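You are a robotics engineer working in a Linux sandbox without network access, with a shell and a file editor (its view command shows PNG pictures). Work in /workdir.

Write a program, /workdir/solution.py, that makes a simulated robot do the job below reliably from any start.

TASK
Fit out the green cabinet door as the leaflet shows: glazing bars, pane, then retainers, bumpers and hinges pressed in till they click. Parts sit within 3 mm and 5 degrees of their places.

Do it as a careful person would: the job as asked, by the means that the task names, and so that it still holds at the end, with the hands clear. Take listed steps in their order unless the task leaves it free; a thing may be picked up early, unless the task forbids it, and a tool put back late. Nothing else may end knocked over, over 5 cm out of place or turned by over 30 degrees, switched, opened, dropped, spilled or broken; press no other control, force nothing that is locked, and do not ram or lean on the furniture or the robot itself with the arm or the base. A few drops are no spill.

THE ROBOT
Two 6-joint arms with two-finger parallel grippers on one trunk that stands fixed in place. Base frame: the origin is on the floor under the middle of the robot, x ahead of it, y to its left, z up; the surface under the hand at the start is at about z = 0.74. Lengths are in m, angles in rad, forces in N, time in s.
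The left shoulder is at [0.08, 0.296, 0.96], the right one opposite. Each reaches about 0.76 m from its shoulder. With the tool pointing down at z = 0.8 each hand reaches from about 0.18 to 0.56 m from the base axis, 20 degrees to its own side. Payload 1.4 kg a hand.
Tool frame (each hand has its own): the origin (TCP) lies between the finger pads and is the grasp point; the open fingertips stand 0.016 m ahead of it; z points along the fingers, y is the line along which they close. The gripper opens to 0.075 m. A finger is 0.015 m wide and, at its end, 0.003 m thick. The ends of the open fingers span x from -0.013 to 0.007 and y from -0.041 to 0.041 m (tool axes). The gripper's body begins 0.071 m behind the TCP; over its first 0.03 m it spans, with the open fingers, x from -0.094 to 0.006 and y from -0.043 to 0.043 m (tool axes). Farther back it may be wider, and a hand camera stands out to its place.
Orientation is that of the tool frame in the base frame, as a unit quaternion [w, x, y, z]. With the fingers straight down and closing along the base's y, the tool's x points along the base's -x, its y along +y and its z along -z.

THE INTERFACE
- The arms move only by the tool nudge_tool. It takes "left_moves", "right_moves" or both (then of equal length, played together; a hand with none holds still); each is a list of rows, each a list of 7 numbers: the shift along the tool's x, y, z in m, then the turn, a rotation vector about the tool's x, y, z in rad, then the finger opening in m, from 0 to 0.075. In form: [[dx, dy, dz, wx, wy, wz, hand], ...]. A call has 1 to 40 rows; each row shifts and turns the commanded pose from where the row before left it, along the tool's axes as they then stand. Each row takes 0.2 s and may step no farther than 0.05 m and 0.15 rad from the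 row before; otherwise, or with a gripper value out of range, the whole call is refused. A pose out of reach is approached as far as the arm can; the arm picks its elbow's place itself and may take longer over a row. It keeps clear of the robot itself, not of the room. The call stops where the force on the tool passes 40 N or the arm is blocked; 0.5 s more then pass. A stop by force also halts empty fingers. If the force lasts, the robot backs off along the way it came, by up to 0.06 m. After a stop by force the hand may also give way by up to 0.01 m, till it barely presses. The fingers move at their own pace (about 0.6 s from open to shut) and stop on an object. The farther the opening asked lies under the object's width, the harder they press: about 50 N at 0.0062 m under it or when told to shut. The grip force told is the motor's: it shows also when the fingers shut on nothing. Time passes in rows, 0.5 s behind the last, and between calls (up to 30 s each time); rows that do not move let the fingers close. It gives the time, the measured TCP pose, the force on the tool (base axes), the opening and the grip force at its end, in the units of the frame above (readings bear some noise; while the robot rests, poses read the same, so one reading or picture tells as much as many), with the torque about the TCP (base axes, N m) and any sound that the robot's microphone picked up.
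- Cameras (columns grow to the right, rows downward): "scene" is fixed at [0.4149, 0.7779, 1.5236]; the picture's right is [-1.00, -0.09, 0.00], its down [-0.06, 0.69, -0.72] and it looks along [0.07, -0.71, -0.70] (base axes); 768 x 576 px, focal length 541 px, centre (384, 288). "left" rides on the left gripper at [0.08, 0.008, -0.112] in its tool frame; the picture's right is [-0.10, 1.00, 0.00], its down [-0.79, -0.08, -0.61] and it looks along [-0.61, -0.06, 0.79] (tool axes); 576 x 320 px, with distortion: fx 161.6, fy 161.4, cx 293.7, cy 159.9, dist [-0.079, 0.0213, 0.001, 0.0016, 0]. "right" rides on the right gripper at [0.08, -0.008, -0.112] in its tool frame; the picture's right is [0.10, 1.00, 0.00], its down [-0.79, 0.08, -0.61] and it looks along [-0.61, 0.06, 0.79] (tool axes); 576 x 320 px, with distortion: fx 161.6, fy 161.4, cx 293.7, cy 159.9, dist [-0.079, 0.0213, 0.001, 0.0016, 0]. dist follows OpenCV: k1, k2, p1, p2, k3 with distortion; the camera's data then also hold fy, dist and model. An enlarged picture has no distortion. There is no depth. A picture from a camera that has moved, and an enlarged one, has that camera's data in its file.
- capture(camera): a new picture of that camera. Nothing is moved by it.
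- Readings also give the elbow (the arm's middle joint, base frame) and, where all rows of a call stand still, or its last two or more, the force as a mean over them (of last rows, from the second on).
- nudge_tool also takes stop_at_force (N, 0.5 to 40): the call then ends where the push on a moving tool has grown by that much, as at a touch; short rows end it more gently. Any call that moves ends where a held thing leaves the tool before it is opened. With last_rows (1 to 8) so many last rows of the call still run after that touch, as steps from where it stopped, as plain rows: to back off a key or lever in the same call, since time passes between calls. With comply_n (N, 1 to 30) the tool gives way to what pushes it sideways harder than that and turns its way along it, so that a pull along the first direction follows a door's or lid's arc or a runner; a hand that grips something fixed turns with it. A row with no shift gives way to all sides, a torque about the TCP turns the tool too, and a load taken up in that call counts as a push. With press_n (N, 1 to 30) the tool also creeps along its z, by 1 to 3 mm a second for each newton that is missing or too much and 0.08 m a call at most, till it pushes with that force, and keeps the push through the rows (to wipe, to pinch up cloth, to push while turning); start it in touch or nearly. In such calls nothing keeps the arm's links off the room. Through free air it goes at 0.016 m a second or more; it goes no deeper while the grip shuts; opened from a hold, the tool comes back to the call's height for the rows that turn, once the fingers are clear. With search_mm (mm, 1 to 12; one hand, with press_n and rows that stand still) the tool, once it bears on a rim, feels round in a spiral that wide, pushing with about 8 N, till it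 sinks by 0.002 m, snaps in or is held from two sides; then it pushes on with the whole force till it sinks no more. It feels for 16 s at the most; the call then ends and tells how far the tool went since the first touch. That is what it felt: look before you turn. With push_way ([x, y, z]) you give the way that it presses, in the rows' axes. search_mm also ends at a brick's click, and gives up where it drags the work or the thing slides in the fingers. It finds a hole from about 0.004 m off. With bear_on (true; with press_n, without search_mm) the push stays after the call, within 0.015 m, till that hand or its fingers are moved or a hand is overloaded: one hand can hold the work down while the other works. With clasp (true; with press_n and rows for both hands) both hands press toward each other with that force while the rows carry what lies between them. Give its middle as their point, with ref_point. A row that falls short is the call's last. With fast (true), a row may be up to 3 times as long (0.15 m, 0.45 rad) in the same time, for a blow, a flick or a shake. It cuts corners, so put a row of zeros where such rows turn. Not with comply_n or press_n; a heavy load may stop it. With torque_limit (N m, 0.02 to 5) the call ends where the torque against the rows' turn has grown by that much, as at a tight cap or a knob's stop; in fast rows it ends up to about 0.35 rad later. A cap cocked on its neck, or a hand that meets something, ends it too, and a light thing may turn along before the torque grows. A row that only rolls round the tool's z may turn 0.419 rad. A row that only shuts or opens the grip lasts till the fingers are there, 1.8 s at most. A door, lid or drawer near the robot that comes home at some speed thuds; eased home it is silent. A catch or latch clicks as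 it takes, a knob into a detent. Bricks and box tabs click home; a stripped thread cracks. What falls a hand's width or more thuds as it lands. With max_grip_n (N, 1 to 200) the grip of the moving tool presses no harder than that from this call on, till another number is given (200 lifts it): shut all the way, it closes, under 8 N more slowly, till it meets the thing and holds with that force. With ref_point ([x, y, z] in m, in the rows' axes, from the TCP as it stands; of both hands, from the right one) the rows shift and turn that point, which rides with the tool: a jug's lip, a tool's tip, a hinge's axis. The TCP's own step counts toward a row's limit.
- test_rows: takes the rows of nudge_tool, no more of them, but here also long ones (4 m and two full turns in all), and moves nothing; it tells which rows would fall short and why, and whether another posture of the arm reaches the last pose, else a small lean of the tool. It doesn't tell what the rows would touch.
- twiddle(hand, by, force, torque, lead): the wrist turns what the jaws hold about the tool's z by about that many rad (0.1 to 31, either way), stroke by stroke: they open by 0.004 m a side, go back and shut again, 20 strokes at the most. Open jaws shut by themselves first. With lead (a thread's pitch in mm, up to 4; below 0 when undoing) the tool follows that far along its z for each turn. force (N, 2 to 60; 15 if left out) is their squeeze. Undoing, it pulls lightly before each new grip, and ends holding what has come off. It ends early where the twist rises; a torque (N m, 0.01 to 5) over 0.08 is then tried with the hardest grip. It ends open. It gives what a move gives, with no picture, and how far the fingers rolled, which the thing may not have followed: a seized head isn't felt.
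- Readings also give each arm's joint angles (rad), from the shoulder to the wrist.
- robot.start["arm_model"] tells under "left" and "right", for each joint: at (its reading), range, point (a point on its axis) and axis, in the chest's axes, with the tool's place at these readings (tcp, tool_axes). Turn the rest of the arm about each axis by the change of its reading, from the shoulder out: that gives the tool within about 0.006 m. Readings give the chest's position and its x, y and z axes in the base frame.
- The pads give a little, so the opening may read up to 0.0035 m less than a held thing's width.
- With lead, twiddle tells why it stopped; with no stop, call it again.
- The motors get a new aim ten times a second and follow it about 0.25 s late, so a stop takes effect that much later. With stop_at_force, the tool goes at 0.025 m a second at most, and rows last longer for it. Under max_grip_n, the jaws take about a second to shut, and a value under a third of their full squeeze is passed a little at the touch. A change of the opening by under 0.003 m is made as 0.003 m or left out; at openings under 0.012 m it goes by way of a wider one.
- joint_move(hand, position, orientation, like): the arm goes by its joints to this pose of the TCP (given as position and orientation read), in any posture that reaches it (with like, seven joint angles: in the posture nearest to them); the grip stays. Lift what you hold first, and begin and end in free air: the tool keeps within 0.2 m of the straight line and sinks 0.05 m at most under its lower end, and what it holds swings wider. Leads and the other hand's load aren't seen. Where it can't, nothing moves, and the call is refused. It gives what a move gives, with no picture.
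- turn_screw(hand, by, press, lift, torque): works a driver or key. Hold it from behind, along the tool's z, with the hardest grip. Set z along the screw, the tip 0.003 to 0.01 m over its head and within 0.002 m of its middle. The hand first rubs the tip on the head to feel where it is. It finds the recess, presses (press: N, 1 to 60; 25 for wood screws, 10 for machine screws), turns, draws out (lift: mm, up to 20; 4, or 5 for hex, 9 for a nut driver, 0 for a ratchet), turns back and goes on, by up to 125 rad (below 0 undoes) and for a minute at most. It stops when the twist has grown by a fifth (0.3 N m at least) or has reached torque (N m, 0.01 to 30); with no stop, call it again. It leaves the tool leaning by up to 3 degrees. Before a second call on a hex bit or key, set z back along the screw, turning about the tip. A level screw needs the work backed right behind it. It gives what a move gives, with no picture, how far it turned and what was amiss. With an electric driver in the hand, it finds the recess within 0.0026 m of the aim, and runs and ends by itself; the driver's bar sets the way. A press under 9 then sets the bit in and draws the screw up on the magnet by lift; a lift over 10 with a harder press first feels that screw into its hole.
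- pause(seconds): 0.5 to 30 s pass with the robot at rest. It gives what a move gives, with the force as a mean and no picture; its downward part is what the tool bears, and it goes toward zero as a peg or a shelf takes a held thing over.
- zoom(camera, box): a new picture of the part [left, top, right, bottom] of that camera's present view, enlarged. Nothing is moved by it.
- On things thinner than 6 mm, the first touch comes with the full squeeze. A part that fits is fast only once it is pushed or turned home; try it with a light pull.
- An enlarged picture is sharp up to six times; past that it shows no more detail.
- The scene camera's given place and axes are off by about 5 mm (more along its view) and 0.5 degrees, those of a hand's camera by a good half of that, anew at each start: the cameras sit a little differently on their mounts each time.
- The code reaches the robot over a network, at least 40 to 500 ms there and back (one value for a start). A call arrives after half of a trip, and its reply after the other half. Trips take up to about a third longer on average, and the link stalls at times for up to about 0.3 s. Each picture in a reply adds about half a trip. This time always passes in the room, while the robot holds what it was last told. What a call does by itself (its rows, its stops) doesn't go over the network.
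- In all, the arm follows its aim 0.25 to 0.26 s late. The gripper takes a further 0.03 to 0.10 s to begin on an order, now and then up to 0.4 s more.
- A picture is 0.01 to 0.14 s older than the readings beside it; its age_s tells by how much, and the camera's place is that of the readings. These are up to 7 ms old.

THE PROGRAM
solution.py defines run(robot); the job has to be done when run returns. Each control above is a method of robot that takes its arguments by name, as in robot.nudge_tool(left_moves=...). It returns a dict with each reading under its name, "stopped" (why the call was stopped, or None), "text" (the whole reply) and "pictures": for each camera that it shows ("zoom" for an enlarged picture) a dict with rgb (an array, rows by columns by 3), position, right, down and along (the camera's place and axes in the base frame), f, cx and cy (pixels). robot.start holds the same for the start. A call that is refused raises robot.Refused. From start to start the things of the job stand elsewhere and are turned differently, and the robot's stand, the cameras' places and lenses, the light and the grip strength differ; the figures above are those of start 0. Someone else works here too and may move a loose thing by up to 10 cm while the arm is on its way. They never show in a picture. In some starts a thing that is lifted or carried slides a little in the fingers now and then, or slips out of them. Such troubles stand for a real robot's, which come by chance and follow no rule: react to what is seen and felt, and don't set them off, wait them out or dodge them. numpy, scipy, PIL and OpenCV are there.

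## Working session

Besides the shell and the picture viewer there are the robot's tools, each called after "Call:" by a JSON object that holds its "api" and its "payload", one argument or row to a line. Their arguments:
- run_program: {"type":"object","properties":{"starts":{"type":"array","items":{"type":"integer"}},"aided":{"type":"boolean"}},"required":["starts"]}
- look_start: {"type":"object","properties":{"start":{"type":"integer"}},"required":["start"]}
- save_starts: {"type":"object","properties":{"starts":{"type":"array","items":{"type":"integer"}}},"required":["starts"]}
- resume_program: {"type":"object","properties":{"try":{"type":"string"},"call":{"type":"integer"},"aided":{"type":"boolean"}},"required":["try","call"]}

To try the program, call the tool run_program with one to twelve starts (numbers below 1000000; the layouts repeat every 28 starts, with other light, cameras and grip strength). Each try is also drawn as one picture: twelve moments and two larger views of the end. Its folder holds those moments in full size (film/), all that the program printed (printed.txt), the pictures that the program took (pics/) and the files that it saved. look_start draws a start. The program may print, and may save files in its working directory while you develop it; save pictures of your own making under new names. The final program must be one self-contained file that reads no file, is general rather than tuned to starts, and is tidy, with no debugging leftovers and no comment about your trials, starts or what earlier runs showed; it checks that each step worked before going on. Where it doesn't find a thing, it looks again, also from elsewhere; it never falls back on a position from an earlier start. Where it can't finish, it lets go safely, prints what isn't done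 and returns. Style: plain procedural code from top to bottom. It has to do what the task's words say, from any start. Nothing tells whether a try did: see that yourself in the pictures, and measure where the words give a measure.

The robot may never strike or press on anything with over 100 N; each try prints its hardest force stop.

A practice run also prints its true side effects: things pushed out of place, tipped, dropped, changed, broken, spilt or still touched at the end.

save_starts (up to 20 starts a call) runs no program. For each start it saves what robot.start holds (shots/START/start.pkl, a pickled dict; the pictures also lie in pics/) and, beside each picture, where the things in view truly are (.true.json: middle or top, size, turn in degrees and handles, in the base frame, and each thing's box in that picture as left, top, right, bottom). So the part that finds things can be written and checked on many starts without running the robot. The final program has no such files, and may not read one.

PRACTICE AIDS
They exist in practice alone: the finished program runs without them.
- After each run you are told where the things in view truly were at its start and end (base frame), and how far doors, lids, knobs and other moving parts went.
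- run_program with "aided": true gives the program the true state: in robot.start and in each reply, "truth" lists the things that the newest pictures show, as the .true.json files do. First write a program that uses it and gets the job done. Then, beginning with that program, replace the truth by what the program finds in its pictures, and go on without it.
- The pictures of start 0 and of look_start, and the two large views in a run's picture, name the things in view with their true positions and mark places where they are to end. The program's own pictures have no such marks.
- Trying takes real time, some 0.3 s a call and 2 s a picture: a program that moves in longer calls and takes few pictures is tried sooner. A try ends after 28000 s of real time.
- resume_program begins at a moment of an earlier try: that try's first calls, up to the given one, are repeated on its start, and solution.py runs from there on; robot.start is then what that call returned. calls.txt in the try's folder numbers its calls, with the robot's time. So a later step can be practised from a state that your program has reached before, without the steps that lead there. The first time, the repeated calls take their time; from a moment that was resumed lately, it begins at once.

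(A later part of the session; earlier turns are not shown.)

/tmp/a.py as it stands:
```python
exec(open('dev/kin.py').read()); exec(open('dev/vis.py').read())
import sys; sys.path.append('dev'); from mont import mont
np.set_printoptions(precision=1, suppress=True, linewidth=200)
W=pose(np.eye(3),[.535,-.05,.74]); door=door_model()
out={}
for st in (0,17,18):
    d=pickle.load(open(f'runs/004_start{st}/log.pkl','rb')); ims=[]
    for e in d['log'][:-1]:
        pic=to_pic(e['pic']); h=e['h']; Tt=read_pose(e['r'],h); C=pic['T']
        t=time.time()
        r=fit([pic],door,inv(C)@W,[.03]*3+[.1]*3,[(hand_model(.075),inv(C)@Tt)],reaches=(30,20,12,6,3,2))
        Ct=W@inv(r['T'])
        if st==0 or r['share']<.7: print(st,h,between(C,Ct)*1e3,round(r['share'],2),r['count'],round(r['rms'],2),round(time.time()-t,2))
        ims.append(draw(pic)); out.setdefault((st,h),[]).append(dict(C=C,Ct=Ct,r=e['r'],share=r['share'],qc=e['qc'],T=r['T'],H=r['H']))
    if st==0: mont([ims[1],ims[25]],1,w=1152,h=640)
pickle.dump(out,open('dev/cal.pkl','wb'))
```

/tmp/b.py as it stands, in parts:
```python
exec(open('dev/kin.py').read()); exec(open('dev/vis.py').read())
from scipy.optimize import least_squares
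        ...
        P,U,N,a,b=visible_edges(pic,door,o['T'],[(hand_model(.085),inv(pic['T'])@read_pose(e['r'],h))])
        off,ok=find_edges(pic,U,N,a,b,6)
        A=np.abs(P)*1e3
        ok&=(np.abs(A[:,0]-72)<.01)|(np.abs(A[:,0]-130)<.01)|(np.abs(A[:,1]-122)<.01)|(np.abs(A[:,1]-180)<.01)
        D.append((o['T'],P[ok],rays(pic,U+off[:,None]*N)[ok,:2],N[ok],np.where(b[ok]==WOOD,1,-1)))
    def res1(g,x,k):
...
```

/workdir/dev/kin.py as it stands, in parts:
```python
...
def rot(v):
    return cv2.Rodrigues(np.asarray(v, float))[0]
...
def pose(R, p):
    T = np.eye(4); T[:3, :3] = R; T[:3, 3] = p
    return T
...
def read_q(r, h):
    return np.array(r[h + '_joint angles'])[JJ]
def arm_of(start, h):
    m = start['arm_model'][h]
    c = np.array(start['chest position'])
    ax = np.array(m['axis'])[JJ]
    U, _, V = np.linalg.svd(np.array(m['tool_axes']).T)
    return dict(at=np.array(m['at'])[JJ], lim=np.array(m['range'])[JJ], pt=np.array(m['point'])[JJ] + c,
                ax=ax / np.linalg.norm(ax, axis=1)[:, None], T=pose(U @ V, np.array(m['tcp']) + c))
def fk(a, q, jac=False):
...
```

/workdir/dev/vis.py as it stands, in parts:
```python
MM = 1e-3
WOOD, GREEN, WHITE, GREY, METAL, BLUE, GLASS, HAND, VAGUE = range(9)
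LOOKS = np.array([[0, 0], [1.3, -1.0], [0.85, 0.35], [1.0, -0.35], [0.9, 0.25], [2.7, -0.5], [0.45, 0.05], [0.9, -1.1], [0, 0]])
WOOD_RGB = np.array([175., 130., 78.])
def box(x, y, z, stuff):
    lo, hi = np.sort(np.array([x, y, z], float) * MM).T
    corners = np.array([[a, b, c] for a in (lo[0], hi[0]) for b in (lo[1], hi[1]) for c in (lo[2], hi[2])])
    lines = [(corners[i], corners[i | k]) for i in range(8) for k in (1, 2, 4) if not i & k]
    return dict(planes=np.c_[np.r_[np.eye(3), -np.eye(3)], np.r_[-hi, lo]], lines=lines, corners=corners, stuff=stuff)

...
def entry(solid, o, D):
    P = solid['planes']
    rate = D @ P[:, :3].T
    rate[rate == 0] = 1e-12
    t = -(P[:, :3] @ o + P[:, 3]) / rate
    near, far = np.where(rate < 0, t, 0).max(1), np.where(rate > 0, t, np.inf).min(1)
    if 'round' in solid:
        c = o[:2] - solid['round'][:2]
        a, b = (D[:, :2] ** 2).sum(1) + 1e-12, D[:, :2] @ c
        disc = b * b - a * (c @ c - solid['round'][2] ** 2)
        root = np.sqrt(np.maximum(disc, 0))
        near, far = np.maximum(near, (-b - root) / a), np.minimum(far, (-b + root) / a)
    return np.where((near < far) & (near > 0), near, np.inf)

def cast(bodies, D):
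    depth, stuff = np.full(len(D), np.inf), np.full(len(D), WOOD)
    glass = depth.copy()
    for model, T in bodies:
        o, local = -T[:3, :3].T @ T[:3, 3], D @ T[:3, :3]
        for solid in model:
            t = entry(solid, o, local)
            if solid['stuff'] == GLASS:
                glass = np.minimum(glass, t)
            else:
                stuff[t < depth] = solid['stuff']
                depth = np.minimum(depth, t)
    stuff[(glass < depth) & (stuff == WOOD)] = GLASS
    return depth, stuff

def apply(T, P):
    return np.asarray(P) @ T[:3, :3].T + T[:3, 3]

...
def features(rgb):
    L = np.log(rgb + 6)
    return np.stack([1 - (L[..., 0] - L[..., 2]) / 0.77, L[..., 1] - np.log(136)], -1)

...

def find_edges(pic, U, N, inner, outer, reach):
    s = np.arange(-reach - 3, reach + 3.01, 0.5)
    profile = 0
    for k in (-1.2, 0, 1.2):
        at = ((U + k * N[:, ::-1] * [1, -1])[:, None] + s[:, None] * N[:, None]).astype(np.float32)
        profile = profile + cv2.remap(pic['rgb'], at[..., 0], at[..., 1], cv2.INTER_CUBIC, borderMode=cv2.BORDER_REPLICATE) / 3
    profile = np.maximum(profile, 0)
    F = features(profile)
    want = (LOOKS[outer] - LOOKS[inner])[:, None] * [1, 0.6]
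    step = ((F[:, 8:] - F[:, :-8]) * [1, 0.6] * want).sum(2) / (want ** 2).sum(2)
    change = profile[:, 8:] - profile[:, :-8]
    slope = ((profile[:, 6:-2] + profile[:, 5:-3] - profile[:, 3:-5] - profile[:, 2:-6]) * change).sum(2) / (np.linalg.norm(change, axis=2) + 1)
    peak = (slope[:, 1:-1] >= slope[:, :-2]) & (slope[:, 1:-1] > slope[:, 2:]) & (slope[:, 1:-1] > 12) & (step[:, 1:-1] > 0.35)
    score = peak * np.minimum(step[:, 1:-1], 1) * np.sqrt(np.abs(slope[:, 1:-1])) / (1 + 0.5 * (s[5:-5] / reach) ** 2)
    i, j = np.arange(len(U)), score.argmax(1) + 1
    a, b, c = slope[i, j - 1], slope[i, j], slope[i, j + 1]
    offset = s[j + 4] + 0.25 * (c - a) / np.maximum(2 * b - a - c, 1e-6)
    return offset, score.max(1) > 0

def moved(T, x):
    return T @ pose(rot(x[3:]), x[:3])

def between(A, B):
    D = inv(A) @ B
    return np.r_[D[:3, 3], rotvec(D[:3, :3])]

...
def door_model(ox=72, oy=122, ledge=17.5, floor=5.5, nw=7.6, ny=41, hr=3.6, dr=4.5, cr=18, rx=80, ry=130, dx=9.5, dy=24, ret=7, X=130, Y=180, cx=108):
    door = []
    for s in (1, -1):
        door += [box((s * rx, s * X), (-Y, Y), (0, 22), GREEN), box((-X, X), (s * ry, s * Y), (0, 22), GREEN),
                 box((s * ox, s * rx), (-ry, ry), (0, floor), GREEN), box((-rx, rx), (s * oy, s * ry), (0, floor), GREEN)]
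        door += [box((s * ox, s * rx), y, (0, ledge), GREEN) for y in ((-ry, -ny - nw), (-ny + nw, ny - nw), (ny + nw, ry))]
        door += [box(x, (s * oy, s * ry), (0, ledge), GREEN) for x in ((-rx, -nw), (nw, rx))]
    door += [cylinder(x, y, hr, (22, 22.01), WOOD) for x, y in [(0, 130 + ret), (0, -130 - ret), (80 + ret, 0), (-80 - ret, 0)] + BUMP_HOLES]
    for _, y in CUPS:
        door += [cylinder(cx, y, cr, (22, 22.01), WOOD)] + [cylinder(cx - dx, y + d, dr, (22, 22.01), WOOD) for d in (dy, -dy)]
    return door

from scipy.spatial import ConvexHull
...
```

View /tmp/m.png

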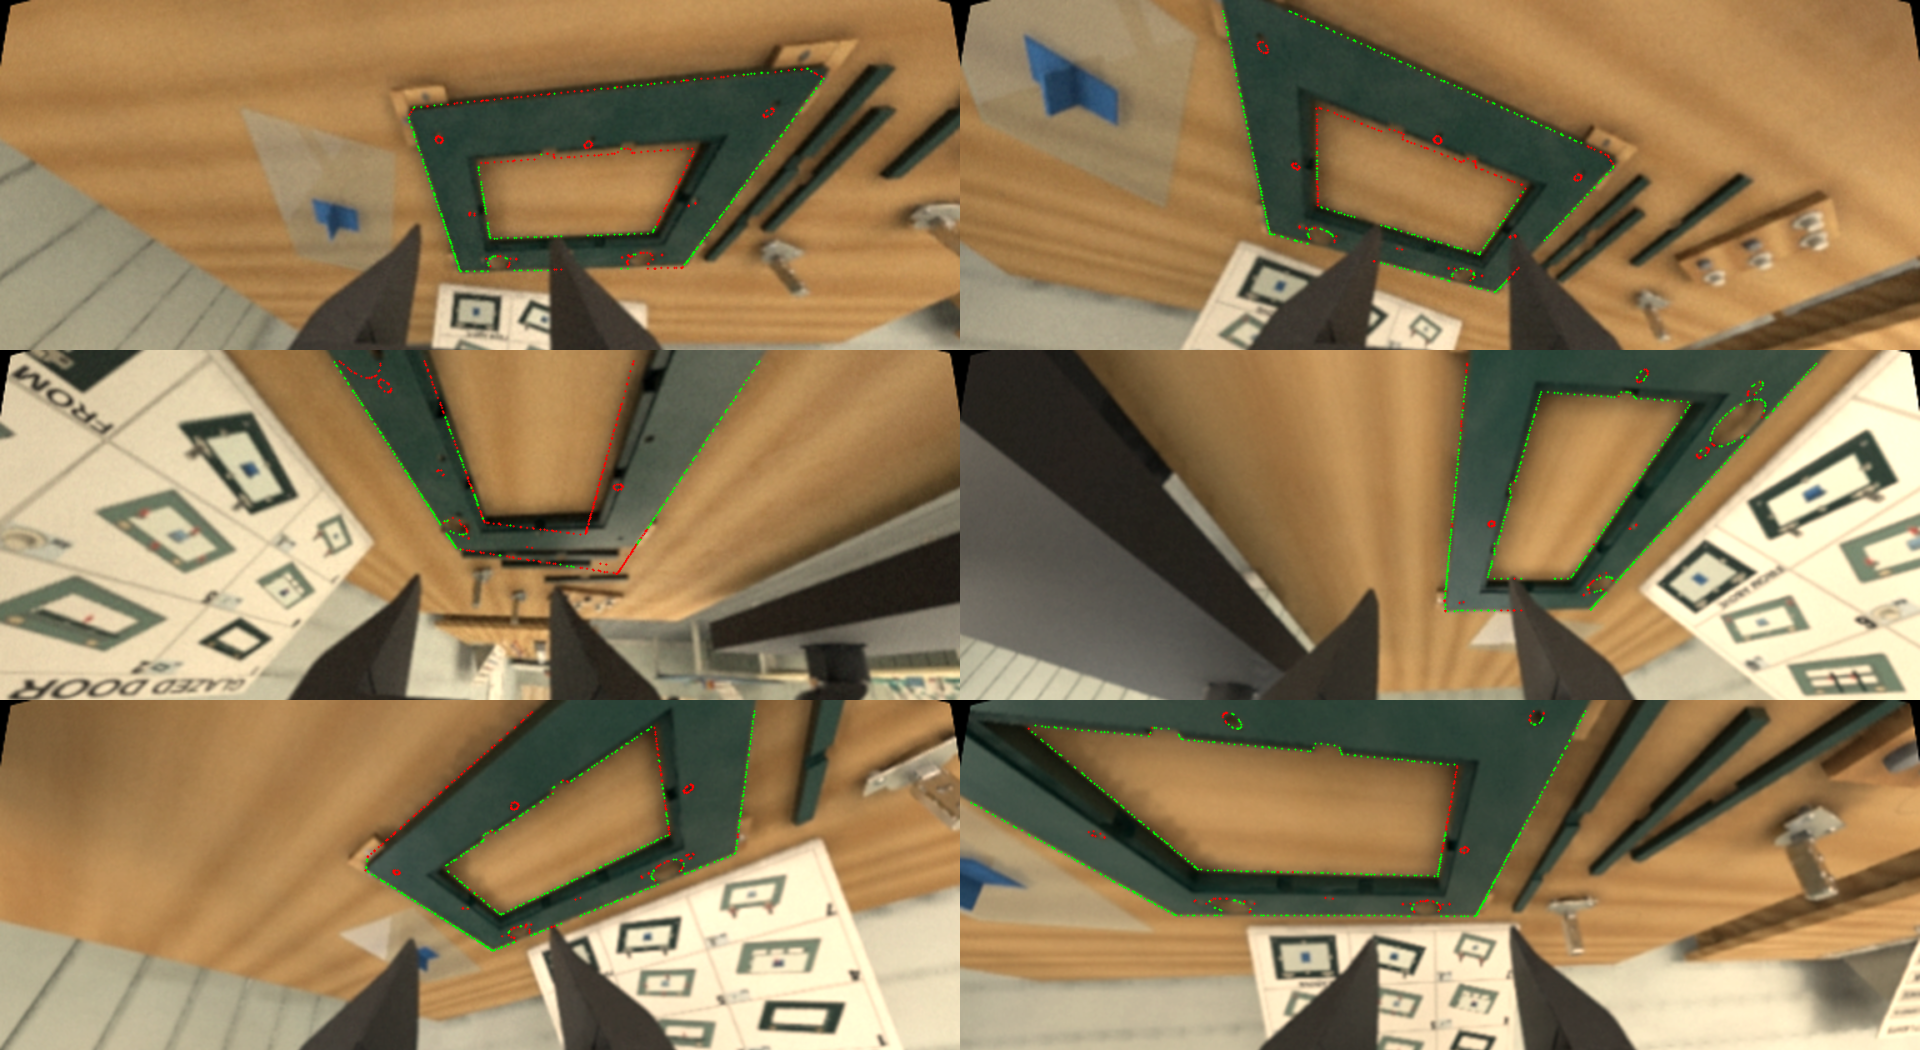

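```bash
cd /workdir; python3 - <<'EOF'
s=open('dev/vis.py').read()
s=s.replace('''WOOD, GREEN, WHITE, GREY, METAL, BLUE, GLASS, HAND, VAGUE = range(9)
LOOKS = np.array([[0, 0], [1.3, -1.0], [0.85, 0.35], [1.0, -0.35], [0.9, 0.25], [2.7, -0.5], [0.45, 0.05], [0.9, -1.1], [0, 0]])''',
'''WOOD, GREEN, DARK, HOLE, WHITE, GREY, METAL, BLUE, GLASS, HAND, VAGUE = range(11)
LOOKS = np.array([[0, 0], [1.25, -0.65], [0.7, -1.5], [0.1, -0.8], [0.85, 0.35], [1.0, -0.35], [0.9, 0.25], [2.4, -0.5], [0.45, 0.05], [0.9, -1.1], [0, 0]])
SIDE = {GREEN: DARK, METAL: VAGUE}''')
s=s.replace('''    near, far = np.where(rate < 0, t, 0).max(1), np.where(rate > 0, t, np.inf).min(1)
''','''    near, far = np.where(rate < 0, t, 0).max(1), np.where(rate > 0, t, np.inf).min(1)
''')
s=s.replace('''                stuff[t < depth] = solid['stuff']
''','''                hit = t < depth
                top = o[2] + t[hit] * local[hit, 2] > solid['corners'][-1, 2] - 2e-5
                stuff[hit] = np.where(top, solid['stuff'], SIDE.get(solid['stuff'], solid['stuff']))
''')
s=s.replace("(22, 22.01), WOOD","(22, 22.01), HOLE")
s=s.replace("    return door\n","    door += [box((a * 90, a * 145), (b * 140, b * 195), (0, 14), VAGUE) for a in (1, -1) for b in (1, -1)]\n    return door\n")
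a=s.index('def find_edges'); b=s.index('def moved')
s=s[:a]+'''def find_edges(pic, U, N, inner, outer, reach):
    s = np.arange(-reach - 3, reach + 3.01, 0.5)
    profile = 0
    for k in (-1.2, 0, 1.2):
        at = ((U + k * N[:, ::-1] * [1, -1])[:, None] + s[:, None] * N[:, None]).astype(np.float32)
        profile = profile + cv2.remap(pic['rgb'], at[..., 0], at[..., 1], cv2.INTER_CUBIC, borderMode=cv2.BORDER_REPLICATE) / 3
    profile = np.maximum(profile, 0)
    F = features(profile)
    want = (LOOKS[outer] - LOOKS[inner])[:, None]
    step = ((F[:, 10:] - F[:, :-10]) * want).sum(2) / (want ** 2).sum(2)
    unlike = ((F[:, 10:] - LOOKS[outer][:, None]) ** 2 + (F[:, :-10] - LOOKS[inner][:, None]) ** 2).sum(2)
    change = profile[:, 8:] - profile[:, :-8]
    slope = ((profile[:, 6:-2] + profile[:, 5:-3] - profile[:, 3:-5] - profile[:, 2:-6]) * change).sum(2) / (np.linalg.norm(change, axis=2) + 1)
    peak = (slope[:, 1:-1] >= slope[:, :-2]) & (slope[:, 1:-1] > slope[:, 2:]) & (slope[:, 1:-1] > 10) & (step > 0.35)
    score = peak * np.minimum(step, 1) * np.sqrt(np.abs(slope[:, 1:-1])) / (1 + unlike) / (1 + 0.5 * (s[5:-5] / reach) ** 2)
    i, j = np.arange(len(U)), score.argmax(1) + 1
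    a, b, c = slope[i, j - 1], slope[i, j], slope[i, j + 1]
    offset = s[j + 4] + 0.25 * (c - a) / np.maximum(2 * b - a - c, 1e-6)
    return offset, score.max(1) > 0

'''+s[b:]
open('dev/vis.py','w').write(s)
EOF
sed -i "s/if st==0 or r\['share'\]<.7: print/if r['share']<.6: print/" /tmp/a.py; python3 /tmp/a.py; sed -i 's/find_edges(pic,U,N,a,b,6)/find_edges(pic,U,N,a,b,3)/; s/np.where(b\[ok\]==WOOD,1,-1)/np.sign(LOOKS[b[ok],1]-LOOKS[a[ok],1])/' /tmp/b.py;  python3 /tmp/b.py
```

```text
0 left ox oy ledge bias f% cx cy k1% asp% [-0.13  0.13 -1.03 -0.21 -0.14  0.16  1.13 -0.04 -1.45] med 0.095 161.6 293.7 159.9
0 right ox oy ledge bias f% cx cy k1% asp% [-0.16  0.07 -0.84 -0.32  0.84  0.02  4.66 -0.03 -2.11] med 0.116 161.6 293.7 159.9
17 left ox oy ledge bias f% cx cy k1% asp% [-0.08  0.2  -0.87 -0.24  0.07  0.19  2.23 -0.02 -2.11] med 0.095 161.6 293.7 159.9
17 right ox oy ledge bias f% cx cy k1% asp% [ 0.    0.1  -0.42 -0.18  0.18  0.2   1.78 -0.07 -1.11] med 0.079 161.6 293.7 159.9
18 left ox oy ledge bias f% cx cy k1% asp% [-0.08  0.12 -0.99 -0.19  0.04  0.17  1.94 -0.03 -1.39] med 0.093 161.6 293.7 159.9
18 right ox oy ledge bias f% cx cy k1% asp% [-0.13  0.18 -0.92 -0.3   0.56  0.05  3.2  -0.03 -1.64] med 0.099 161.6 293.7 159.9
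```

```bash
cd /workdir; cat > /tmp/d.py <<'EOF'
exec(open('dev/kin.py').read()); exec(open('dev/vis.py').read())
np.set_printoptions(precision=1, suppress=True, linewidth=220)
out=pickle.load(open('dev/cal2.pkl','rb'))
def grav(a,q):
    T=np.eye(4);P=[];A=[]
    for i in range(6):
        P.append(apply(T,a['pt'][i])); A.append(T[:3,:3]@a['ax'][i])
        R=rot(a['ax'][i]*(q[i]-a['at'][i])); T=T@pose(R,a['pt'][i]-R@a['pt'][i])
    T=T@a['T']
    ms=[(1,(P[1]+P[2])/2,1.3),(2,(P[2]+P[3])/2,.9),(3,(P[3]+P[4])/2,.46),(4,P[5],.35),(5,apply(T,[-.044,0,-.09]),.6)]
    return np.array([sum(A[j]@np.cross(c-P[j],[0,0,-9.8*m]) for k,c,m in ms if k>=j) for j in range(6)])
for key in out:
    st,h=key
    s=pickle.load(open(f'runs/004_start{st}/log.pkl','rb'))['start']; a=arm_of(s,h)
    rows=[]
    for o in out[key]:
        q=read_q(o['r'],h); T,J=fk(a,q,True); C=o['C']; Ct=o['Ct']
        Jc=np.vstack([J[:3]+np.cross(J[3:].T,C[:3,3]-T[:3,3]).T,J[3:]]); Rr=np.kron(np.eye(2),C[:3,:3].T)
        rows.append((q,Rr@Jc,between(C,Ct),grav(a,q),q-o['qc']))
    q0=np.mean([r[0] for r in rows],0)
    Wt=np.array([1,1,1,.25,.25,.25])
    sets=dict(off=lambda r:[np.ones(6)],grav=lambda r:[np.ones(6),r[3]],lin=lambda r:[np.ones(6),r[0]-q0],back=lambda r:[np.ones(6),np.tanh(r[4]/.004)],gl=lambda r:[np.ones(6),r[3],r[0]-q0],
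       gb=lambda r:[np.ones(6),r[3],np.tanh(r[4]/.004)],gs=lambda r:[np.ones(6),r[3],np.tanh(r[3]/.05)],sin=lambda r:[np.ones(6),np.sin(r[0]-q0),np.cos(r[0]-q0)-1],all=lambda r:[np.ones(6),r[3],r[0]-q0,np.tanh(r[4]/.004),np.tanh(r[3]/.05)])
    o=''
    for name,f in sets.items():
        A=np.vstack([np.hstack([np.eye(6)]+[r[1]*v for v in f(r)])*Wt[:,None] for r in rows]); b=np.concatenate([r[2]*Wt for r in rows])
        pri=np.r_[.003,.003,.01,.005,.005,.005,np.full(A.shape[1]-6,.04)]
        x=np.linalg.solve(A.T@A/.0007**2+np.diag(pri**-2),A.T@b/.0007**2)
        res=(b-A@x).reshape(-1,6)/Wt
        o+=f' {name} {np.sqrt((res[:,:3]**2).mean())*1e3:.1f}/{np.sqrt((res[:,3:]**2).mean())*1e3:.1f}'
    print(key,o); print('   ',*(x.reshape(-1,6)*1e3))
EOF
python3 /tmp/d.py
```

```text
(0, 'left')  off 1.6/3.4 grav 1.5/3.5 lin 1.4/3.8 back 1.4/3.3 gl 1.4/3.3 gb 1.3/3.4 gs 1.4/3.6 sin 1.4/3.6 all 1.2/3.2
    [-1.3  1.5 11.1 -0.6  2.2  2.6] [ 20.5   0.4  -3.8 -13.2  33.1 -32.4] [  0.   -2.    8.2 -31.7  -4.1   0.1] [  3.4   4.9 -21.7 -34.7   9.   -0.2] [ 4.3  1.1  1.2 -0.1  1.6  2.3] [  0.    0.4  -3.8 -12.8   3.    1.2]
(0, 'right')  off 1.5/3.5 grav 1.5/3.3 lin 1.2/3.4 back 1.1/3.2 gl 1.2/3.3 gb 1.1/3.2 gs 1.5/3.3 sin 1.2/3.2 all 1.1/3.1
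    [ 0.8  4.7 -8.   0.4  0.9 -0.3] [ -5.   18.1 -29.6  19.4  -3.  -34.9] [  0.   -1.    6.2  -8.4 -21.7   0. ] [ -7.1   9.4   7.9  -0.2 -14.7  -2.7] [ 4.7 -0.3 -1.1  0.5  1.4  1.4] [  0.   18.1 -29.6  15.2  -3.6   1. ]
(17, 'left')  off 1.5/3.6 grav 1.3/3.7 lin 1.3/3.9 back 1.2/3.7 gl 1.2/3.6 gb 1.0/3.7 gs 1.2/3.7 sin 1.3/3.7 all 0.9/3.5
    [ 3.3  2.1 -3.6 -0.5  2.9  0.4] [ 11.4   7.1 -31.6  -0.1  22.3  11.8] [  0.   -2.3  16.  -35.6 -13.3   0.3] [  1.1  13.1 -13.8 -25.    5.1   0.9] [ 4.3  0.7 -0.7 -0.9  2.3  1.7] [  0.    7.1 -31.6   0.7   5.8   6.5]
(17, 'right')  off 1.1/2.7 grav 1.1/2.7 lin 0.9/2.7 back 0.9/2.7 gl 0.9/2.6 gb 0.8/2.6 gs 1.1/2.7 sin 0.9/2.6 all 0.8/2.6
    [ 0.4  3.4 -2.   3.5 -2.8 -2.6] [ 16.4   4.2 -13.3   3.   40.3 -22.1] [ 0.   0.7  2.1  8.6 -4.7  0.1] [-5.   4.2 11.8 10.3 -1.9 -2.6] [ 3.4 -0.4 -1.8 -0.9  0.4  0.7] [  0.    4.2 -13.3   2.6  -2.3   1.8]
(18, 'left')  off 2.0/3.9 grav 1.8/4.0 lin 1.6/4.6 back 1.7/4.0 gl 1.5/4.5 gb 1.6/4.1 gs 1.8/4.0 sin 1.6/4.5 all 1.3/4.3
    [-3.3  1.7  4.5  5.2 -3.2  1.3] [  -4.5   19.3  -85.8   42.    25.3 -117.9] [  0.    2.3  18.5  -5.5 -15.9  -0.7] [-15.8  -7.2  27.   15.6 -14.7  -2.5] [ 4.4  0.2  1.2 -0.5  1.   1.6] [  0.   19.3 -85.8  43.6  -2.4 -13. ]
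(18, 'right')  off 1.4/2.9 grav 1.4/2.6 lin 1.0/2.9 back 1.2/2.5 gl 1.0/2.9 gb 1.1/2.4 gs 1.4/2.6 sin 1.0/2.7 all 0.9/2.6
    [ 0.5  3.4 -2.1  2.8 -1.3 -1.6] [ 15.2  12.7 -21.   14.6  47.6 -27.4] [ 0.   0.5  1.7  1.8 -9.  -0. ] [-15.    1.6  12.    5.4  -4.9  -3.2] [ 3.2 -0.4 -0.7  0.5  0.5  0.9] [  0.   12.7 -21.   10.5  -2.3  -0.1]
```

```bash
cd /workdir
mkdir -p src; cat > src/a_math.py <<'EOF'
import cv2
import numpy as np
from scipy.spatial import ConvexHull
from scipy.spatial.transform import Rotation

MM = 1e-3
UP = np.array([0.0, 0.0, 1.0])


# ---------------------------------------------------------------- poses

def rot(vector):
    return cv2.Rodrigues(np.array(vector, float))[0]


def rotvec(R):
    return Rotation.from_matrix(R).as_rotvec()


def pose(R, p):
    T = np.eye(4)
    T[:3, :3], T[:3, 3] = R, p
    return T


def flat(x, y, z, yaw=0.0):
    return pose(rot([0, 0, yaw]), [x, y, z])


def inv(T):
    return pose(T[:3, :3].T, -T[:3, :3].T @ T[:3, 3])


def apply(T, points):
    return np.asarray(points) @ T[:3, :3].T + T[:3, 3]


def raised(T, height):
    return flat(0, 0, height) @ T


def yaw_of(T):
    return np.arctan2(T[1, 0], T[0, 0])


def lean_of(T):
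    return np.arccos(np.clip(T[2, 2], -1, 1))


def moved(T, step):
    """T after a shift and a turn along its own axes."""
    return T @ pose(rot(step[3:]), step[:3])


def between(A, B):
    """The step, along A's axes, that takes A to B."""
    D = inv(A) @ B
    return np.r_[D[:3, 3], rotvec(D[:3, :3])]


def shifted(T, step):
    """T after a shift and a turn along the base's axes."""
    return pose(rot(step[3:]) @ T[:3, :3], T[:3, 3] + step[:3])


def gap(A, B):
    """The step, along the base's axes, that takes A to B."""
    return np.r_[B[:3, 3] - A[:3, 3], rotvec(B[:3, :3] @ A[:3, :3].T)]


def from_axes(axes, position):
    U, _, V = np.linalg.svd(np.array(axes, float).T)
    return pose(U @ V, position)


EOF
cat > src/c_arm.py <<'EOF'
# ---------------------------------------------------------------- the arms

JOINTS = [0, 1, 3, 4, 5, 6]
# How far a joint's aim must lead its reading before friction lets it move (rad).
DEAD_BAND = np.array([4.5, 16, 11, 10, 9, 7]) * 1e-3
STIFFNESS = np.array([80, 80, 80, 10, 10, 10.0])
OPEN = 0.075


def make_hand(robot, name):
    model = robot.start['arm_model'][name]
    chest = np.array(robot.start['chest position'])
    axes = np.array(model['axis'])[JOINTS]
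    home = from_axes(model['tool_axes'], model['tcp'] + chest)
    at = np.array(model['at'])[JOINTS]
    hand = dict(robot=robot, name=name, side=1 if name == 'left' else -1, at=at, home=home,
                limits=np.array(model['range'])[JOINTS], points=np.array(model['point'])[JOINTS] + chest,
                axes=axes / np.linalg.norm(axes, axis=1)[:, None], aim=at, aim_pose=home, q=at,
                play=np.zeros(6), grip=OPEN, clicks=0)
    take_reading(hand, robot.start)
    return hand


def chain(hand, q):
    """The tool's pose, and a point on each joint's axis with that axis."""
    T, points, axes = np.eye(4), [], []
    for point, axis, angle in zip(hand['points'], hand['axes'], q - hand['at']):
        points.append(apply(T, point))
        axes.append(T[:3, :3] @ axis)
        R = rot(axis * angle)
        T = T @ pose(R, point - R @ point)
    return T @ hand['home'], np.array(points), np.array(axes)


def jacobian(hand, q, point=(0, 0, 0)):
    T, points, axes = chain(hand, q)
    return np.vstack([np.cross(axes, apply(T, point) - points).T, axes.T])


def take_reading(hand, reply):
    """Merge the read angles and the finer read position into one set of joint angles."""
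    name = hand['name']
    q = np.array(reply[name + '_joint angles'])[JOINTS]
    read = pose(Rotation.from_quat(np.roll(reply[name + '_orientation'], -1)).as_matrix(), reply[name + '_position'])
    weight = np.array([6, 6, 6, 0.8, 0.8, 0.8])
    J = jacobian(hand, q) * weight[:, None]
    q = q + np.linalg.solve(J.T @ J + np.eye(6), J.T @ (gap(chain(hand, q)[0], read) * weight))
    hand['play'] = np.clip(hand['play'] - (q - hand['q']) / 0.004, -1, 1)
    hand.update(q=q, width=reply[name + '_grip_width'], force=np.array(reply[name + '_wrist_force']))
    hand['reply'] = reply  #D


def play(hand, aims, **options):
    """Send the motors through these joint aims. False if the robot stopped on the way."""
    rows = []
    for aim in aims:
        start = hand['aim_pose']
        way = gap(start, chain(hand, aim)[0])
        count = int(max(np.linalg.norm(way[:3]) / 0.045, np.linalg.norm(way[3:]) / 0.14)) + 1
        for k in range(1, count + 1):
            following = shifted(start, way * k / count)
            rows.append([*between(hand['aim_pose'], following).tolist(), float(hand['grip'])])
            hand['aim_pose'] = following
        hand['aim'] = aim
    for first in range(0, len(rows), 40):
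        reply = hand['robot'].nudge_tool(**{hand['name'] + '_moves': rows[first:first + 40]}, **options)
        take_reading(hand, reply)
    return True


def settle(hand, q, tolerance, tries=8):
    """Bring the joints to q, leading each one's aim by what its friction asks for."""
    J = jacobian(hand, q) * np.array([1, 1, 1, 0.12, 0.12, 0.12])[:, None]
    lever = np.linalg.norm(J, axis=0)
    for _ in range(tries):
        miss = q - hand['q']
        log('    settle', miss * 1e3, (hand['aim'] - hand['q']) * 1e3, J[:3] @ miss * 1e3)  #D
        if np.linalg.norm(J @ miss) < tolerance:
            break
        way = np.sign(miss)
        lead = hand['aim'] - hand['q']
        push = way * np.clip(lead * way, 0.7 * DEAD_BAND, 2.5 * DEAD_BAND) + 0.8 * miss
        play(hand, [hand['q'] + np.where(np.abs(miss) * lever > 0.4 * tolerance, push, 0.7 * lead)])


EOF
cat > dev/dbg.py <<'EOF'
import pickle, time
np.set_printoptions(precision=1, suppress=True, linewidth=220)
LOGF = open('log.txt', 'a')
def log(*a):
    print(*a, file=LOGF, flush=True)
EOF
cat > dev/e4.py <<'EOF'
DOWN = np.diag([-1., 1, -1])
def tool_R(yaw, tilt):
    return rot([0, 0, np.radians(yaw)]) @ rot([0, -np.radians(tilt), 0]) @ DOWN
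def ik(hand, G):
    q = hand['q'].copy()
    for _ in range(60):
        d = np.linalg.solve(jacobian(hand, q), gap(chain(hand, q)[0], G)); q += d * min(1, 0.3 / (1e-9 + np.abs(d).max()))
    return q
def run(robot):
    h = make_hand(robot, 'right'); h['grip'] = 0
    def go(G):
        q = ik(h, G); d = q - h['q']; n = int(np.abs(d).max() / .08) + 2
        play(h, [h['q'] + d * (1 - (1 - k / n) ** 1.5) + .6 * np.tanh(d / .005) * DEAD_BAND for k in range(1, n + 1)])
        log('go'); settle(h, q, .0004, 10); return q
    for G in (pose(tool_R(20, 40), [.6, -.1, .83]), pose(tool_R(20, 40), [.6, -.1, .81]), pose(tool_R(20, 40), [.602, -.1, .81]), pose(tool_R(20, 40), [.602, -.101, .808]), pose(tool_R(0, 30), [.35, -.1, .82]), pose(tool_R(0, 30), [.35, -.1, .775])):
        q = go(G)
    D = []
    for z in list(range(0, 48, 4)):
        play(h, [ik(h, raised(G, -z * MM))]); D.append((h['aim'], h['q'], h['reply']))
        log(z, gap(G, chain(h, h['q'])[0]) * 1e3, (h['aim'] - h['q']) * 1e3, h['force'], h['reply']['right_wrist_torque'], h['reply']['stopped'])
        if np.linalg.norm(h['force']) > 28: break
    q0 = D[min(5, len(D) - 1)][1]; J = jacobian(h, q0, (.006, 0, .016))
    for f in (0, 5, 10, 15, 20, 25, 30, 30, 35, 40, 45, 50, 20, 0):
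        play(h, [q0 - J[2] * f / STIFFNESS] * 3); D.append((h['aim'], h['q'], h['reply']))
        log('F', f, gap(G, chain(h, h['q'])[0]) * 1e3, (h['aim'] - h['q']) * 1e3, h['force'], h['reply']['right_wrist_torque'], h['reply']['stopped'])
        if h['reply']['stopped']: log(h['reply']['text']); break
    play(h, [ik(h, raised(G, .08))] * 3); log('up', (h['aim'] - h['q']) * 1e3)
    T = raised(G, .08)
    r = robot.joint_move(hand='right', position=T[:3, 3].tolist(), orientation=np.roll(Rotation.from_matrix(T[:3, :3]).as_quat(), 1).tolist()); take_reading(h, r); log('jm', (h['aim'] - h['q']) * 1e3, r['clock'])
    play(h, [h['aim']]); log('after', (h['aim'] - h['q']) * 1e3)
    for b in ([0, 0, 576, 320], [0, 0, 576, 160], [-20, -20, 100, 60], [250, 0, 300, 160]):
        try:
            r = robot.zoom(camera='right', box=b); p = r['pictures']['zoom']; log(b, r['text'], p['f'], p['cx'], p['cy'], p['rgb'].shape, list(p))
        except robot.Refused as e: log(b, e)
    del h['robot']; pickle.dump((h, D), open('log.pkl', 'wb'))
EOF
cat src/a_math.py dev/dbg.py src/c_arm.py dev/e4.py > solution.py
```

```text
(no output)
```

Call:
{"api": "run_program", "payload": {
  "starts": [0]
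}}

```text
start 0: the program ran to its end; ended at 85 s after 83 calls; force stops 0; side effects: none; picture: runs/006_start0/film.png
truly, at the start (base frame, m): long glazing bar middle [0.542, 0.179, 0.746], turned -3.0 degrees; short glazing bar middle [0.529, 0.218, 0.746], turned -91.0 degrees; short glazing bar middle [0.45, 0.289, 0.746], turned -86.0 degrees; clear pane middle [0.542, -0.391, 0.757], turned -24.0 degrees; glass retainer middle [0.396, 0.443, 0.758], turned -108.0 degrees; glass retainer middle [0.445, 0.426, 0.758], turned -108.0 degrees; glass retainer middle [0.495, 0.41, 0.758], turned -108.0 degrees; glass retainer middle [0.381, 0.397, 0.758], turned -108.0 degrees; stem bumper middle [0.43, 0.381, 0.757], turned -108.0 degrees; stem bumper middle [0.48, 0.365, 0.757], turned -108.0 degrees; cup hinge middle [0.655, 0.258, 0.78], turned -116.0 degrees; cup hinge middle [0.592, 0.398, 0.78], turned -95.0 degrees; fittings block middle [0.438, 0.404, 0.748], turned -108.0 degrees; green door frame middle [0.535, -0.05, 0.751], turned -90.0 degrees
truly, at the end (base frame, m): long glazing bar middle [0.542, 0.179, 0.746], turned -3.0 degrees; short glazing bar middle [0.529, 0.218, 0.746], turned -91.0 degrees; short glazing bar middle [0.45, 0.289, 0.746], turned -86.0 degrees; clear pane middle [0.542, -0.391, 0.757], turned -24.0 degrees; glass retainer middle [0.396, 0.443, 0.758], turned -108.0 degrees; glass retainer middle [0.445, 0.426, 0.758], turned -108.0 degrees; glass retainer middle [0.495, 0.41, 0.758], turned -108.0 degrees; glass retainer middle [0.381, 0.397, 0.758], turned -108.0 degrees; stem bumper middle [0.43, 0.381, 0.757], turned -108.0 degrees; stem bumper middle [0.48, 0.365, 0.757], turned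 -108.0 degrees; cup hinge middle [0.655, 0.258, 0.78], turned -116.0 degrees; cup hinge middle [0.592, 0.398, 0.78], turned -95.0 degrees; green door frame middle [0.535, -0.05, 0.751], turned -90.0 degrees; fittings block middle [0.438, 0.404, 0.748], turned -108.0 degrees
```

```bash
cd /workdir; cat runs/006_start0/log.txt | tr -s ' ' | grep -v '^left\|^chest'
```

```text
go
 settle [-2.1 11.2 -3.7 2.7 1.8 -3.6] [ -4.8 20.8 -10.3 -3.3 7.2 -7.8] [-0.3 -1.9 -5.2]
 settle [-1.2 -0.2 0.5 -1.6 0.7 2.7] [-5.6 18.4 -9.1 4.9 7.6 -4.3] [ 0.4 -0.6 0.1]
 settle [-0. -0.3 -3. 3.9 0.4 -4.4] [-5.4 12.7 4.6 -2.8 4.9 -0. ] [ 0.2 -0.2 0.8]
 settle [ 1. 0.3 -1. -6.5 0.8 -2.2] [ -2.7 -10.8 -8. -0.3 3.8 -6.2] [1.4 0.9 0.9]
 settle [-1. -0.8 -1. -1.5 1.9 -0.2] [ 1.9 10.3 -8.8 -7.3 3.8 -6. ] [ 1. -0.6 1. ]
 settle [ 1. 0.6 6.1 -3.4 -0.2 0. ] [ -1.9 -10.5 -2.6 -10.3 5.7 -4. ] [-1.3 0.2 -2.1]
 settle [-3.5 -0.2 -1.5 7.9 -0.6 0.2] [-0.6 10.9 5. -1.8 3.6 -2.6] [-0.5 -2.2 -0.3]
 settle [ 0.1 0.5 -5.1 1.9 0.3 -0.2] [ -2.4 8.3 -12.5 7.3 3.4 -2.2] [1. 0.4 1.3]
 settle [-0.3 -0.3 0.4 1.7 0.1 -0.1] [ -2. 10.8 -11. 8.6 2.2 -1.5] [-0.4 -0.3 -0.2]
 settle [-0.8 0.6 -4.3 -7.9 1. -0.1] [-1.9 8.5 3.3 0.4 2.5 -1. ] [2.9 0.4 2.1]
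go
 settle [-0.4 9.8 0.6 -4.4 1.3 -0.5] [ 0.2 19.4 7.2 -10.4 1.9 -1. ] [-0.5 -0.7 -5.1]
 settle [ 0.3 -0.3 -1.4 -0.3 -0.7 -0.2] [-2.8 17.1 6.2 -9.8 5.4 -0.4] [0.4 0.4 0.7]
 settle [-3.5 1.6 0.4 -0.3 -1.8 -0.3] [-0.4 -9.5 -7. -6.9 2.6 -0.4] [ 0.3 -1.7 -1. ]
 settle [ 0.5 -0.4 -0.2 0.2 1.9 -0.4] [-1.9 10.5 7.4 -4.3 -4.1 -0.3] [0.1 0. 0.3]
go
 settle [-0.7 5.1 -1. 0.4 -0. -1.9] [-1.2 13.6 -7.6 5.6 1. -3. ] [-0.3 -0.6 -2.5]
 settle [ 0.6 3.4 -0.3 1. 0.2 0.5] [-2.4 16. -7.8 4.5 0.9 -4. ] [-0.7 0.1 -1.9]
 settle [-3.6 0.5 -0.8 -0.7 0.1 0.6] [-0.5 15.8 -6. 6.1 0.6 -2.7] [ 1. -1.8 0.1]
 settle [-0.4 0.4 1.3 0.5 -0.3 0.4] [-2.8 16. -6.3 -6.3 -0.1 -2.1] [-0.5 -0.3 -0.7]
 settle [-0.8 -0.7 0.9 2. -1.7 0.3] [-3.9 15.2 8.4 -3. -1.4 -1.6] [-0.5 -0.4 -0.1]
 settle [-0.2 0.6 1.3 -7.6 0. -1.1] [ -4. -10.4 9.4 -1. -6. -2.5] [1.1 0.2 0.1]
 settle [-0.6 -1.6 1.4 -6.4 -0. -1.3] [ -3.1 9.5 10.6 -11.9 -4.2 -2. ] [1.2 0. 1.2]
 settle [ 0.8 0.9 -2.2 2.4 0.3 0.6] [ -2.3 -10. 8. -8.2 -2.6 -4.1] [-0.1 0.4 0. ]
 settle [-2.2 -0.6 -2.4 -3.3 0. 1. ] [ 0.7 10.4 -9.6 3.3 -2.1 -2.4] [ 1.9 -0.6 1.6]
 settle [-0.1 0.8 2.5 -0.5 -0.2 1.3] [ -2.8 -10.3 -6.7 -6.8 -1.7 -1.4] [-0.8 -0.2 -1.2]
go
 settle [-1.7 1. 2.3 0.2 -0.6 2.5] [-2.6 5.1 6.6 -4.8 -2. -1.1] [-0.6 -1. -1.4]
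 settle [-1. 0.6 0.3 0.5 -1.2 0.7] [-3.8 11.6 7.6 -3.1 -2. 5.1] [-0.2 -0.4 -0.5]
 settle [-0.9 1.2 -1.1 2.4 -1.2 0.7] [-4.6 12.7 6.5 -0.2 -7.2 3.6] [-0.2 -0.4 -0.6]
 settle [ 1.1 1. 0.1 -1.3 5.6 2.7] [-3.3 13.4 -7.3 5.2 -1.4 4.5] [ 0.1 -0.1 -0.4]
 settle [-2.8 0.3 0.6 0.4 0.7 -1. ] [ 0.2 13.5 -4.7 -6.3 5.9 3.3] [ 0.3 -1.8 -0.4]
 settle [-0.4 -1.1 0.7 0.6 -0.6 -0.5] [-3. 12.3 8.3 -4.3 2.8 2.9] [-0.1 -0.2 0.3]
 settle [ 0.2 1.1 -8.8 6. 0.2 -0.7] [-2.9 -9.9 -0.6 2.4 2.7 1.8] [1.2 0.5 1.8]
 settle [-0.1 -1.1 -4.6 -0. -0.5 -2.7] [ -2.3 9.9 -10.6 5.8 1.2 -0.8] [1.6 0.5 2.3]
 settle [-1.9 1.3 2.2 -7.2 0.4 0.6] [-3.4 -9.7 -7.5 -3.1 1.8 -3.7] [ 1. -0.9 -0.6]
 settle [ 0.6 -0.9 -3. -0.3 0. 0.2] [-2.5 10. 4.2 -5.9 0.9 -3.1] [1. 0.7 1.6]
go
 settle [ 6.4 -4.9 6.5 -8.5 12.5 4.4] [ 9.1 -14.5 13.1 -2.6 17.9 8.6] [0. 0.4 0.8]
 settle [-4.5 1.6 -2.4 -6.5 -5.3 -2.5] [ 3.3 -11.9 9.4 -11.8 10.2 5.2] [2.1 0.7 0.4]
 settle [ 0.4 -0.3 -2. -1.3 -1.7 -0.4] [ -1.9 10.6 -9.2 -11.8 -6.9 -4.8] [0.6 1. 0.7]
 settle [ 1.8 -0.3 6.3 0. -0.9 1.1] [ 0.1 7.4 -2.5 -11.6 -7.5 -1.8] [-2.4 -0.9 -1.6]
 settle [-4. 0. 2.5 2.2 -2.4 1.4] [-1.2 5.5 9. -5.9 -9.7 -1. ] [-0.6 -1.7 -0.9]
 settle [ 1.9 -0. -4.1 -4. 4.7 0.6] [-0.4 3.8 4.4 2.5 -4.6 5.2] [2. 1.6 1.5]
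 settle [-2.6 -1. -1.9 -1.8 -0.1 -2.1] [ 0.1 1.7 -8.8 -8. 5.2 1. ] [ 1.5 -0. 0.9]
 settle [ 0.7 0.3 0.2 -2.5 0.1 -0.2] [ -1.9 -10.8 -8.2 -10.2 3.9 -4.7] [0.2 0.5 0. ]
 settle [-2.8 -0.1 -0.4 2.6 0.2 2.9] [ 0.2 -7.8 -6.4 -7.1 2.8 -0.2] [ 0.2 -1. -0. ]
 settle [ 2. 0.5 -0.2 2.5 0.8 0.8] [-0.6 -4.9 -7.8 9. 2.6 5.2] [-0.8 0.1 -0.3]
go
 settle [-1.7 0.9 4.6 -7.8 0. -0.4] [ -1.3 10.5 11.2 -13.8 0.3 1.1] [ 0.1 -0.7 -0.8]
 settle [ 0.2 0.8 1.1 -2.6 0.3 -0.4] [ -2.6 11.9 11.4 -14.9 0.5 0.7] [-0. -0. -0.4]
0 [-0. 0.4 0.7 0.3 -0. 0.2] [-0.7 1.8 1.4 -3.1 -0. -0.6] [-0.1 0.1 0. ] [0.0, 0.0, 0.0] None
4 [ 0.9 1.3 0.4 3.1 -3.9 0.8] [ -1.3 12.3 4.8 -12.3 -0.3 -0.5] [-2.1 -0.8 2.5] [-0.04, 0.08, -0.04] None
8 [ 1.1 1.9 -3.6 3.6 -3.3 1.2] [ -1.8 11.3 7. -13.8 0.4 -0.9] [-0.3 -0.5 2.5] [-0.04, 0.06, -0.02] None
12 [ 1.8 2.2 -7.9 4. -4. 1. ] [ -1.4 8.9 9.1 -12.6 0.3 -0.6] [0.4 0.3 3.3] [-0.09, 0.07, -0.01] None
16 [ 2.6 2.5 -11.2 5.7 -6.2 -0. ] [ -0.6 10.3 10. -12.1 0.2 -0.8] [-0.1 -0.4 3.1] [-0.03, 0.07, -0.04] None
20 [ 1.8 1.8 -15.1 3.6 -4.1 0.4] [ -0.7 12.7 8.1 -15.4 0. -0.3] [-1.7 -1.1 4.2] [0.0, 0.15, -0.01] None
24 [ 1.8 1.8 -15.3 3.1 -5.1 0.3] [ -1.2 26.2 9.3 -29.7 -1.1 -0.4] [-1. -1.5 7.3] [0.01, 0.19, -0.02] None
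28 [ 1.4 2.4 -15.7 3.5 -5.6 0.6] [ -3.3 39. 10.5 -43.7 -1.9 -2.3] [-3.2 -2.8 13.4] [-0.04, 0.27, -0.02] None
32 [ 1.6 2. -15.8 3. -5.2 0.9] [ -2.1 53. 11.7 -59. -1.4 -0.7] [-4.5 -1. 15.6] [-0.01, 0.23, -0.06] None
36 [ 1.7 2. -16.3 3. -5.1 1.5] [ -1.9 65.8 12.5 -72.4 -1. 0. ] [-6.3 -3.7 20.4] [0.0, 0.33, -0.09] None
40 [ 1.6 2.1 -16.6 2.1 -5.1 2.9] [ -2.4 79.1 13.2 -86.7 -1.3 1.1] [-7.9 -4.6 25.8] [-0.04, 0.31, -0.04] None
44 [ 1.8 2.1 -16.7 1.5 -6. 4. ] [ -2.4 93.3 13.7 -100.5 -1.8 2.8] [-11.2 -6.4 28.7] [-0.1, 0.42, -0.08] None
F 0 [ 2. 1.9 -14.7 -0.5 -3.8 3.4] [-1.1 -0.3 3.8 -5.2 -2. 3.1] [-1.2 -0.7 0.4] [0.01, -0.03, 0.01] None
F 5 [ 1. 1.9 -15.3 -0.4 -1. 5.2] [ -2. 20. 15.4 29.7 -13.7 3. ] [-0.6 1.4 5.3] [-0.07, 0.05, 0.03] None
F 10 [ 0.1 2.1 -16.1 0.9 3.4 6.6] [ -2.1 39.5 28.7 63.2 -23.4 2.5] [0.5 0.7 8.4] [-0.12, 0.08, 0.0] None
F 15 [ -1.4 1.7 -17. 0. 9.3 8.1] [ -2.3 59.2 41.2 94.9 -33.9 2.5] [ 0.1 0.8 13.7] [-0.12, 0.01, -0.04] None
F 20 [ -1.7 1.6 -17.3 -1. 10. 8.3] [ -2.7 79.7 54.3 129. -48. 2.2] [-0.1 -0.1 13.5] [-0.02, -0.06, 0.0] None
F 25 [ -1.7 1.5 -17.3 -1.1 10. 8.2] [ -2.6 100.7 67.9 163.3 -61.8 2.2] [-0.6 1. 14.6] [-0.08, -0.03, 0.0] None
F 30 [ -1.7 1.5 -17.3 -1.1 10. 8.2] [ -2.6 121.7 81.5 197.6 -75.6 2.1] [-1.2 1. 14.3] [-0.07, -0.08, -0.01] None
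F 30 [ -1.7 1.5 -17.3 -1.1 10. 8.2] [ -2.6 121.7 81.5 197.6 -75.6 2.1] [-0.9 0.6 14.7] [-0.01, -0.04, -0.02] None
F 35 [ -1.7 1.5 -17.3 -1.1 10. 8.2] [ -2.6 142.7 95.2 231.9 -89.4 2. ] [-1.5 0.3 14.9] [-0.04, 0.0, 0.01] None
F 40 [ -1.7 1.5 -17.3 -1.1 10. 8.2] [ -2.6 163.7 108.8 266.2 -103.1 1.8] [-1. 0.3 14.9] [-0.04, -0.06, 0.0] None
F 45 [ -1.7 1.5 -17.3 -1.1 10. 8.2] [ -2.6 184.7 122.4 300.6 -116.9 1.7] [-0.3 0.8 14.7] [-0.03, -0.04, -0.02] None
F 50 [ -1.7 1.5 -17.2 -1.5 10.6 8.1] [ -2.6 205.7 136.7 333.5 -130.6 1.5] [-0.8 0.1 15.1] [-0.05, -0.06, -0.04] None
F 20 [ 27.4 20.9 16.2 83.4 -151.9 17.5] [ -8.9 154.5 36.7 257.5 -79.2 23.9] [ 1.2 0.2 -2.9] [0.03, 0.08, 0.01] None
F 0 [ 68.1 47.3 83.4 214.6 -396.4 2.8] [-18. 179.2 -13.7 286.9 -79.3 43.9] [ 0.5 -1.1 -2.6] [0.03, 0.1, 0.02] None
up [ -52.8 264.3 -128.9 337.8 -105.1 34.6]
jm [ -5.7 11.7 -15.6 14.9 -9.6 8.5] 82.9
after [ -6. 11.9 -15.7 15. -11.8 9.2]
[0, 0, 576, 320] 0.94 times; it has an f, cx and cy of its own 151.4 293.4 160.4 (320, 576, 3) ['position', 'right', 'down', 'along', 'f', 'cx', 'cy', 'age_s', 'rgb']
[0, 0, 576, 160] 0.97 times; it has an f, cx and cy of its own 157.5 293.7 179.3 (320, 576, 3) ['position', 'right', 'down', 'along', 'f', 'cx', 'cy', 'age_s', 'rgb']
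[-20, -20, 100, 60] -20 is not a number from 0 to 576
[250, 0, 300, 160] 1.86 times; it has an f, cx and cy of its own 300.7 325.8 319.7 (320, 576, 3) ['position', 'right', 'down', 'along', 'f', 'cx', 'cy', 'age_s', 'rgb']
```

```bash
cd /workdir; python3 - <<'EOF'
import pickle
h,D=pickle.load(open('runs/006_start0/log.pkl','rb'))
k0=set(D[0][2])
for i in (14,15,16,17,19,24): print(i,D[i][2]['clock'],{k:v for k,v in D[i][2].items() if k not in k0})
print([l for l in D[17][2]['text'].split('\n') if not l.startswith('left')])
EOF
```

```text
14 67.6 {'left_mean force': [-0.08, 0.22, -0.13], 'right_mean force': [1.0, 1.48, 8.64]}
15 68.9 {'left_mean force': [-0.27, -0.15, 0.2], 'right_mean force': [-0.35, 1.94, 13.53]}
16 69.8 {'right hand out of reach, approached as far as the arm can': "row 1 (row 1: the arm would meet the robot's body; short by 0.017 m and 0.052 rad)"}
17 70.7 {'right hand out of reach, approached as far as the arm can': "row 1 (row 1: the arm would meet the robot's body; short by 0.021 m and 0.07 rad)"}
19 72.9 {'left_mean force': [0.24, 0.08, 0.23], 'right_mean force': [-0.69, 0.31, 14.76]}
24 78.4 {'left_mean force': [-0.29, 0.04, -0.33], 'right_mean force': [1.59, 1.02, -3.64]}
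['clock: 70.7', 'right_position: [0.3483, -0.0985, 0.7577]', 'right_orientation: [0.254, -0.004, 0.967, 0.0]', 'right_wrist_force: [-0.6, 1.0, 14.6]', 'right_wrist_torque: [-0.08, -0.03, 0.0]', 'right_grip_width: 0.0', 'right_grip_force: 35.2', 'right_joint angles: [0.688, 0.466, 0.0, 2.285, -0.023, 1.885, 0.613]', 'right_elbow: [0.1669, -0.212, 1.196]', "right hand out of reach, approached as far as the arm can: row 1 (row 1: the arm would meet the robot's body; short by 0.021 m and 0.07 rad)", "right joints allow a turn about the tool's z of: [1.396, -2.793]", 'chest position: [-0.0003, 0.0001, 0.96]', 'chest axes: [[1.0, 0.0, 0.0002], [0.0, 1.0, -0.0001], [-0.0002, 0.0001, 1.0]]']
```

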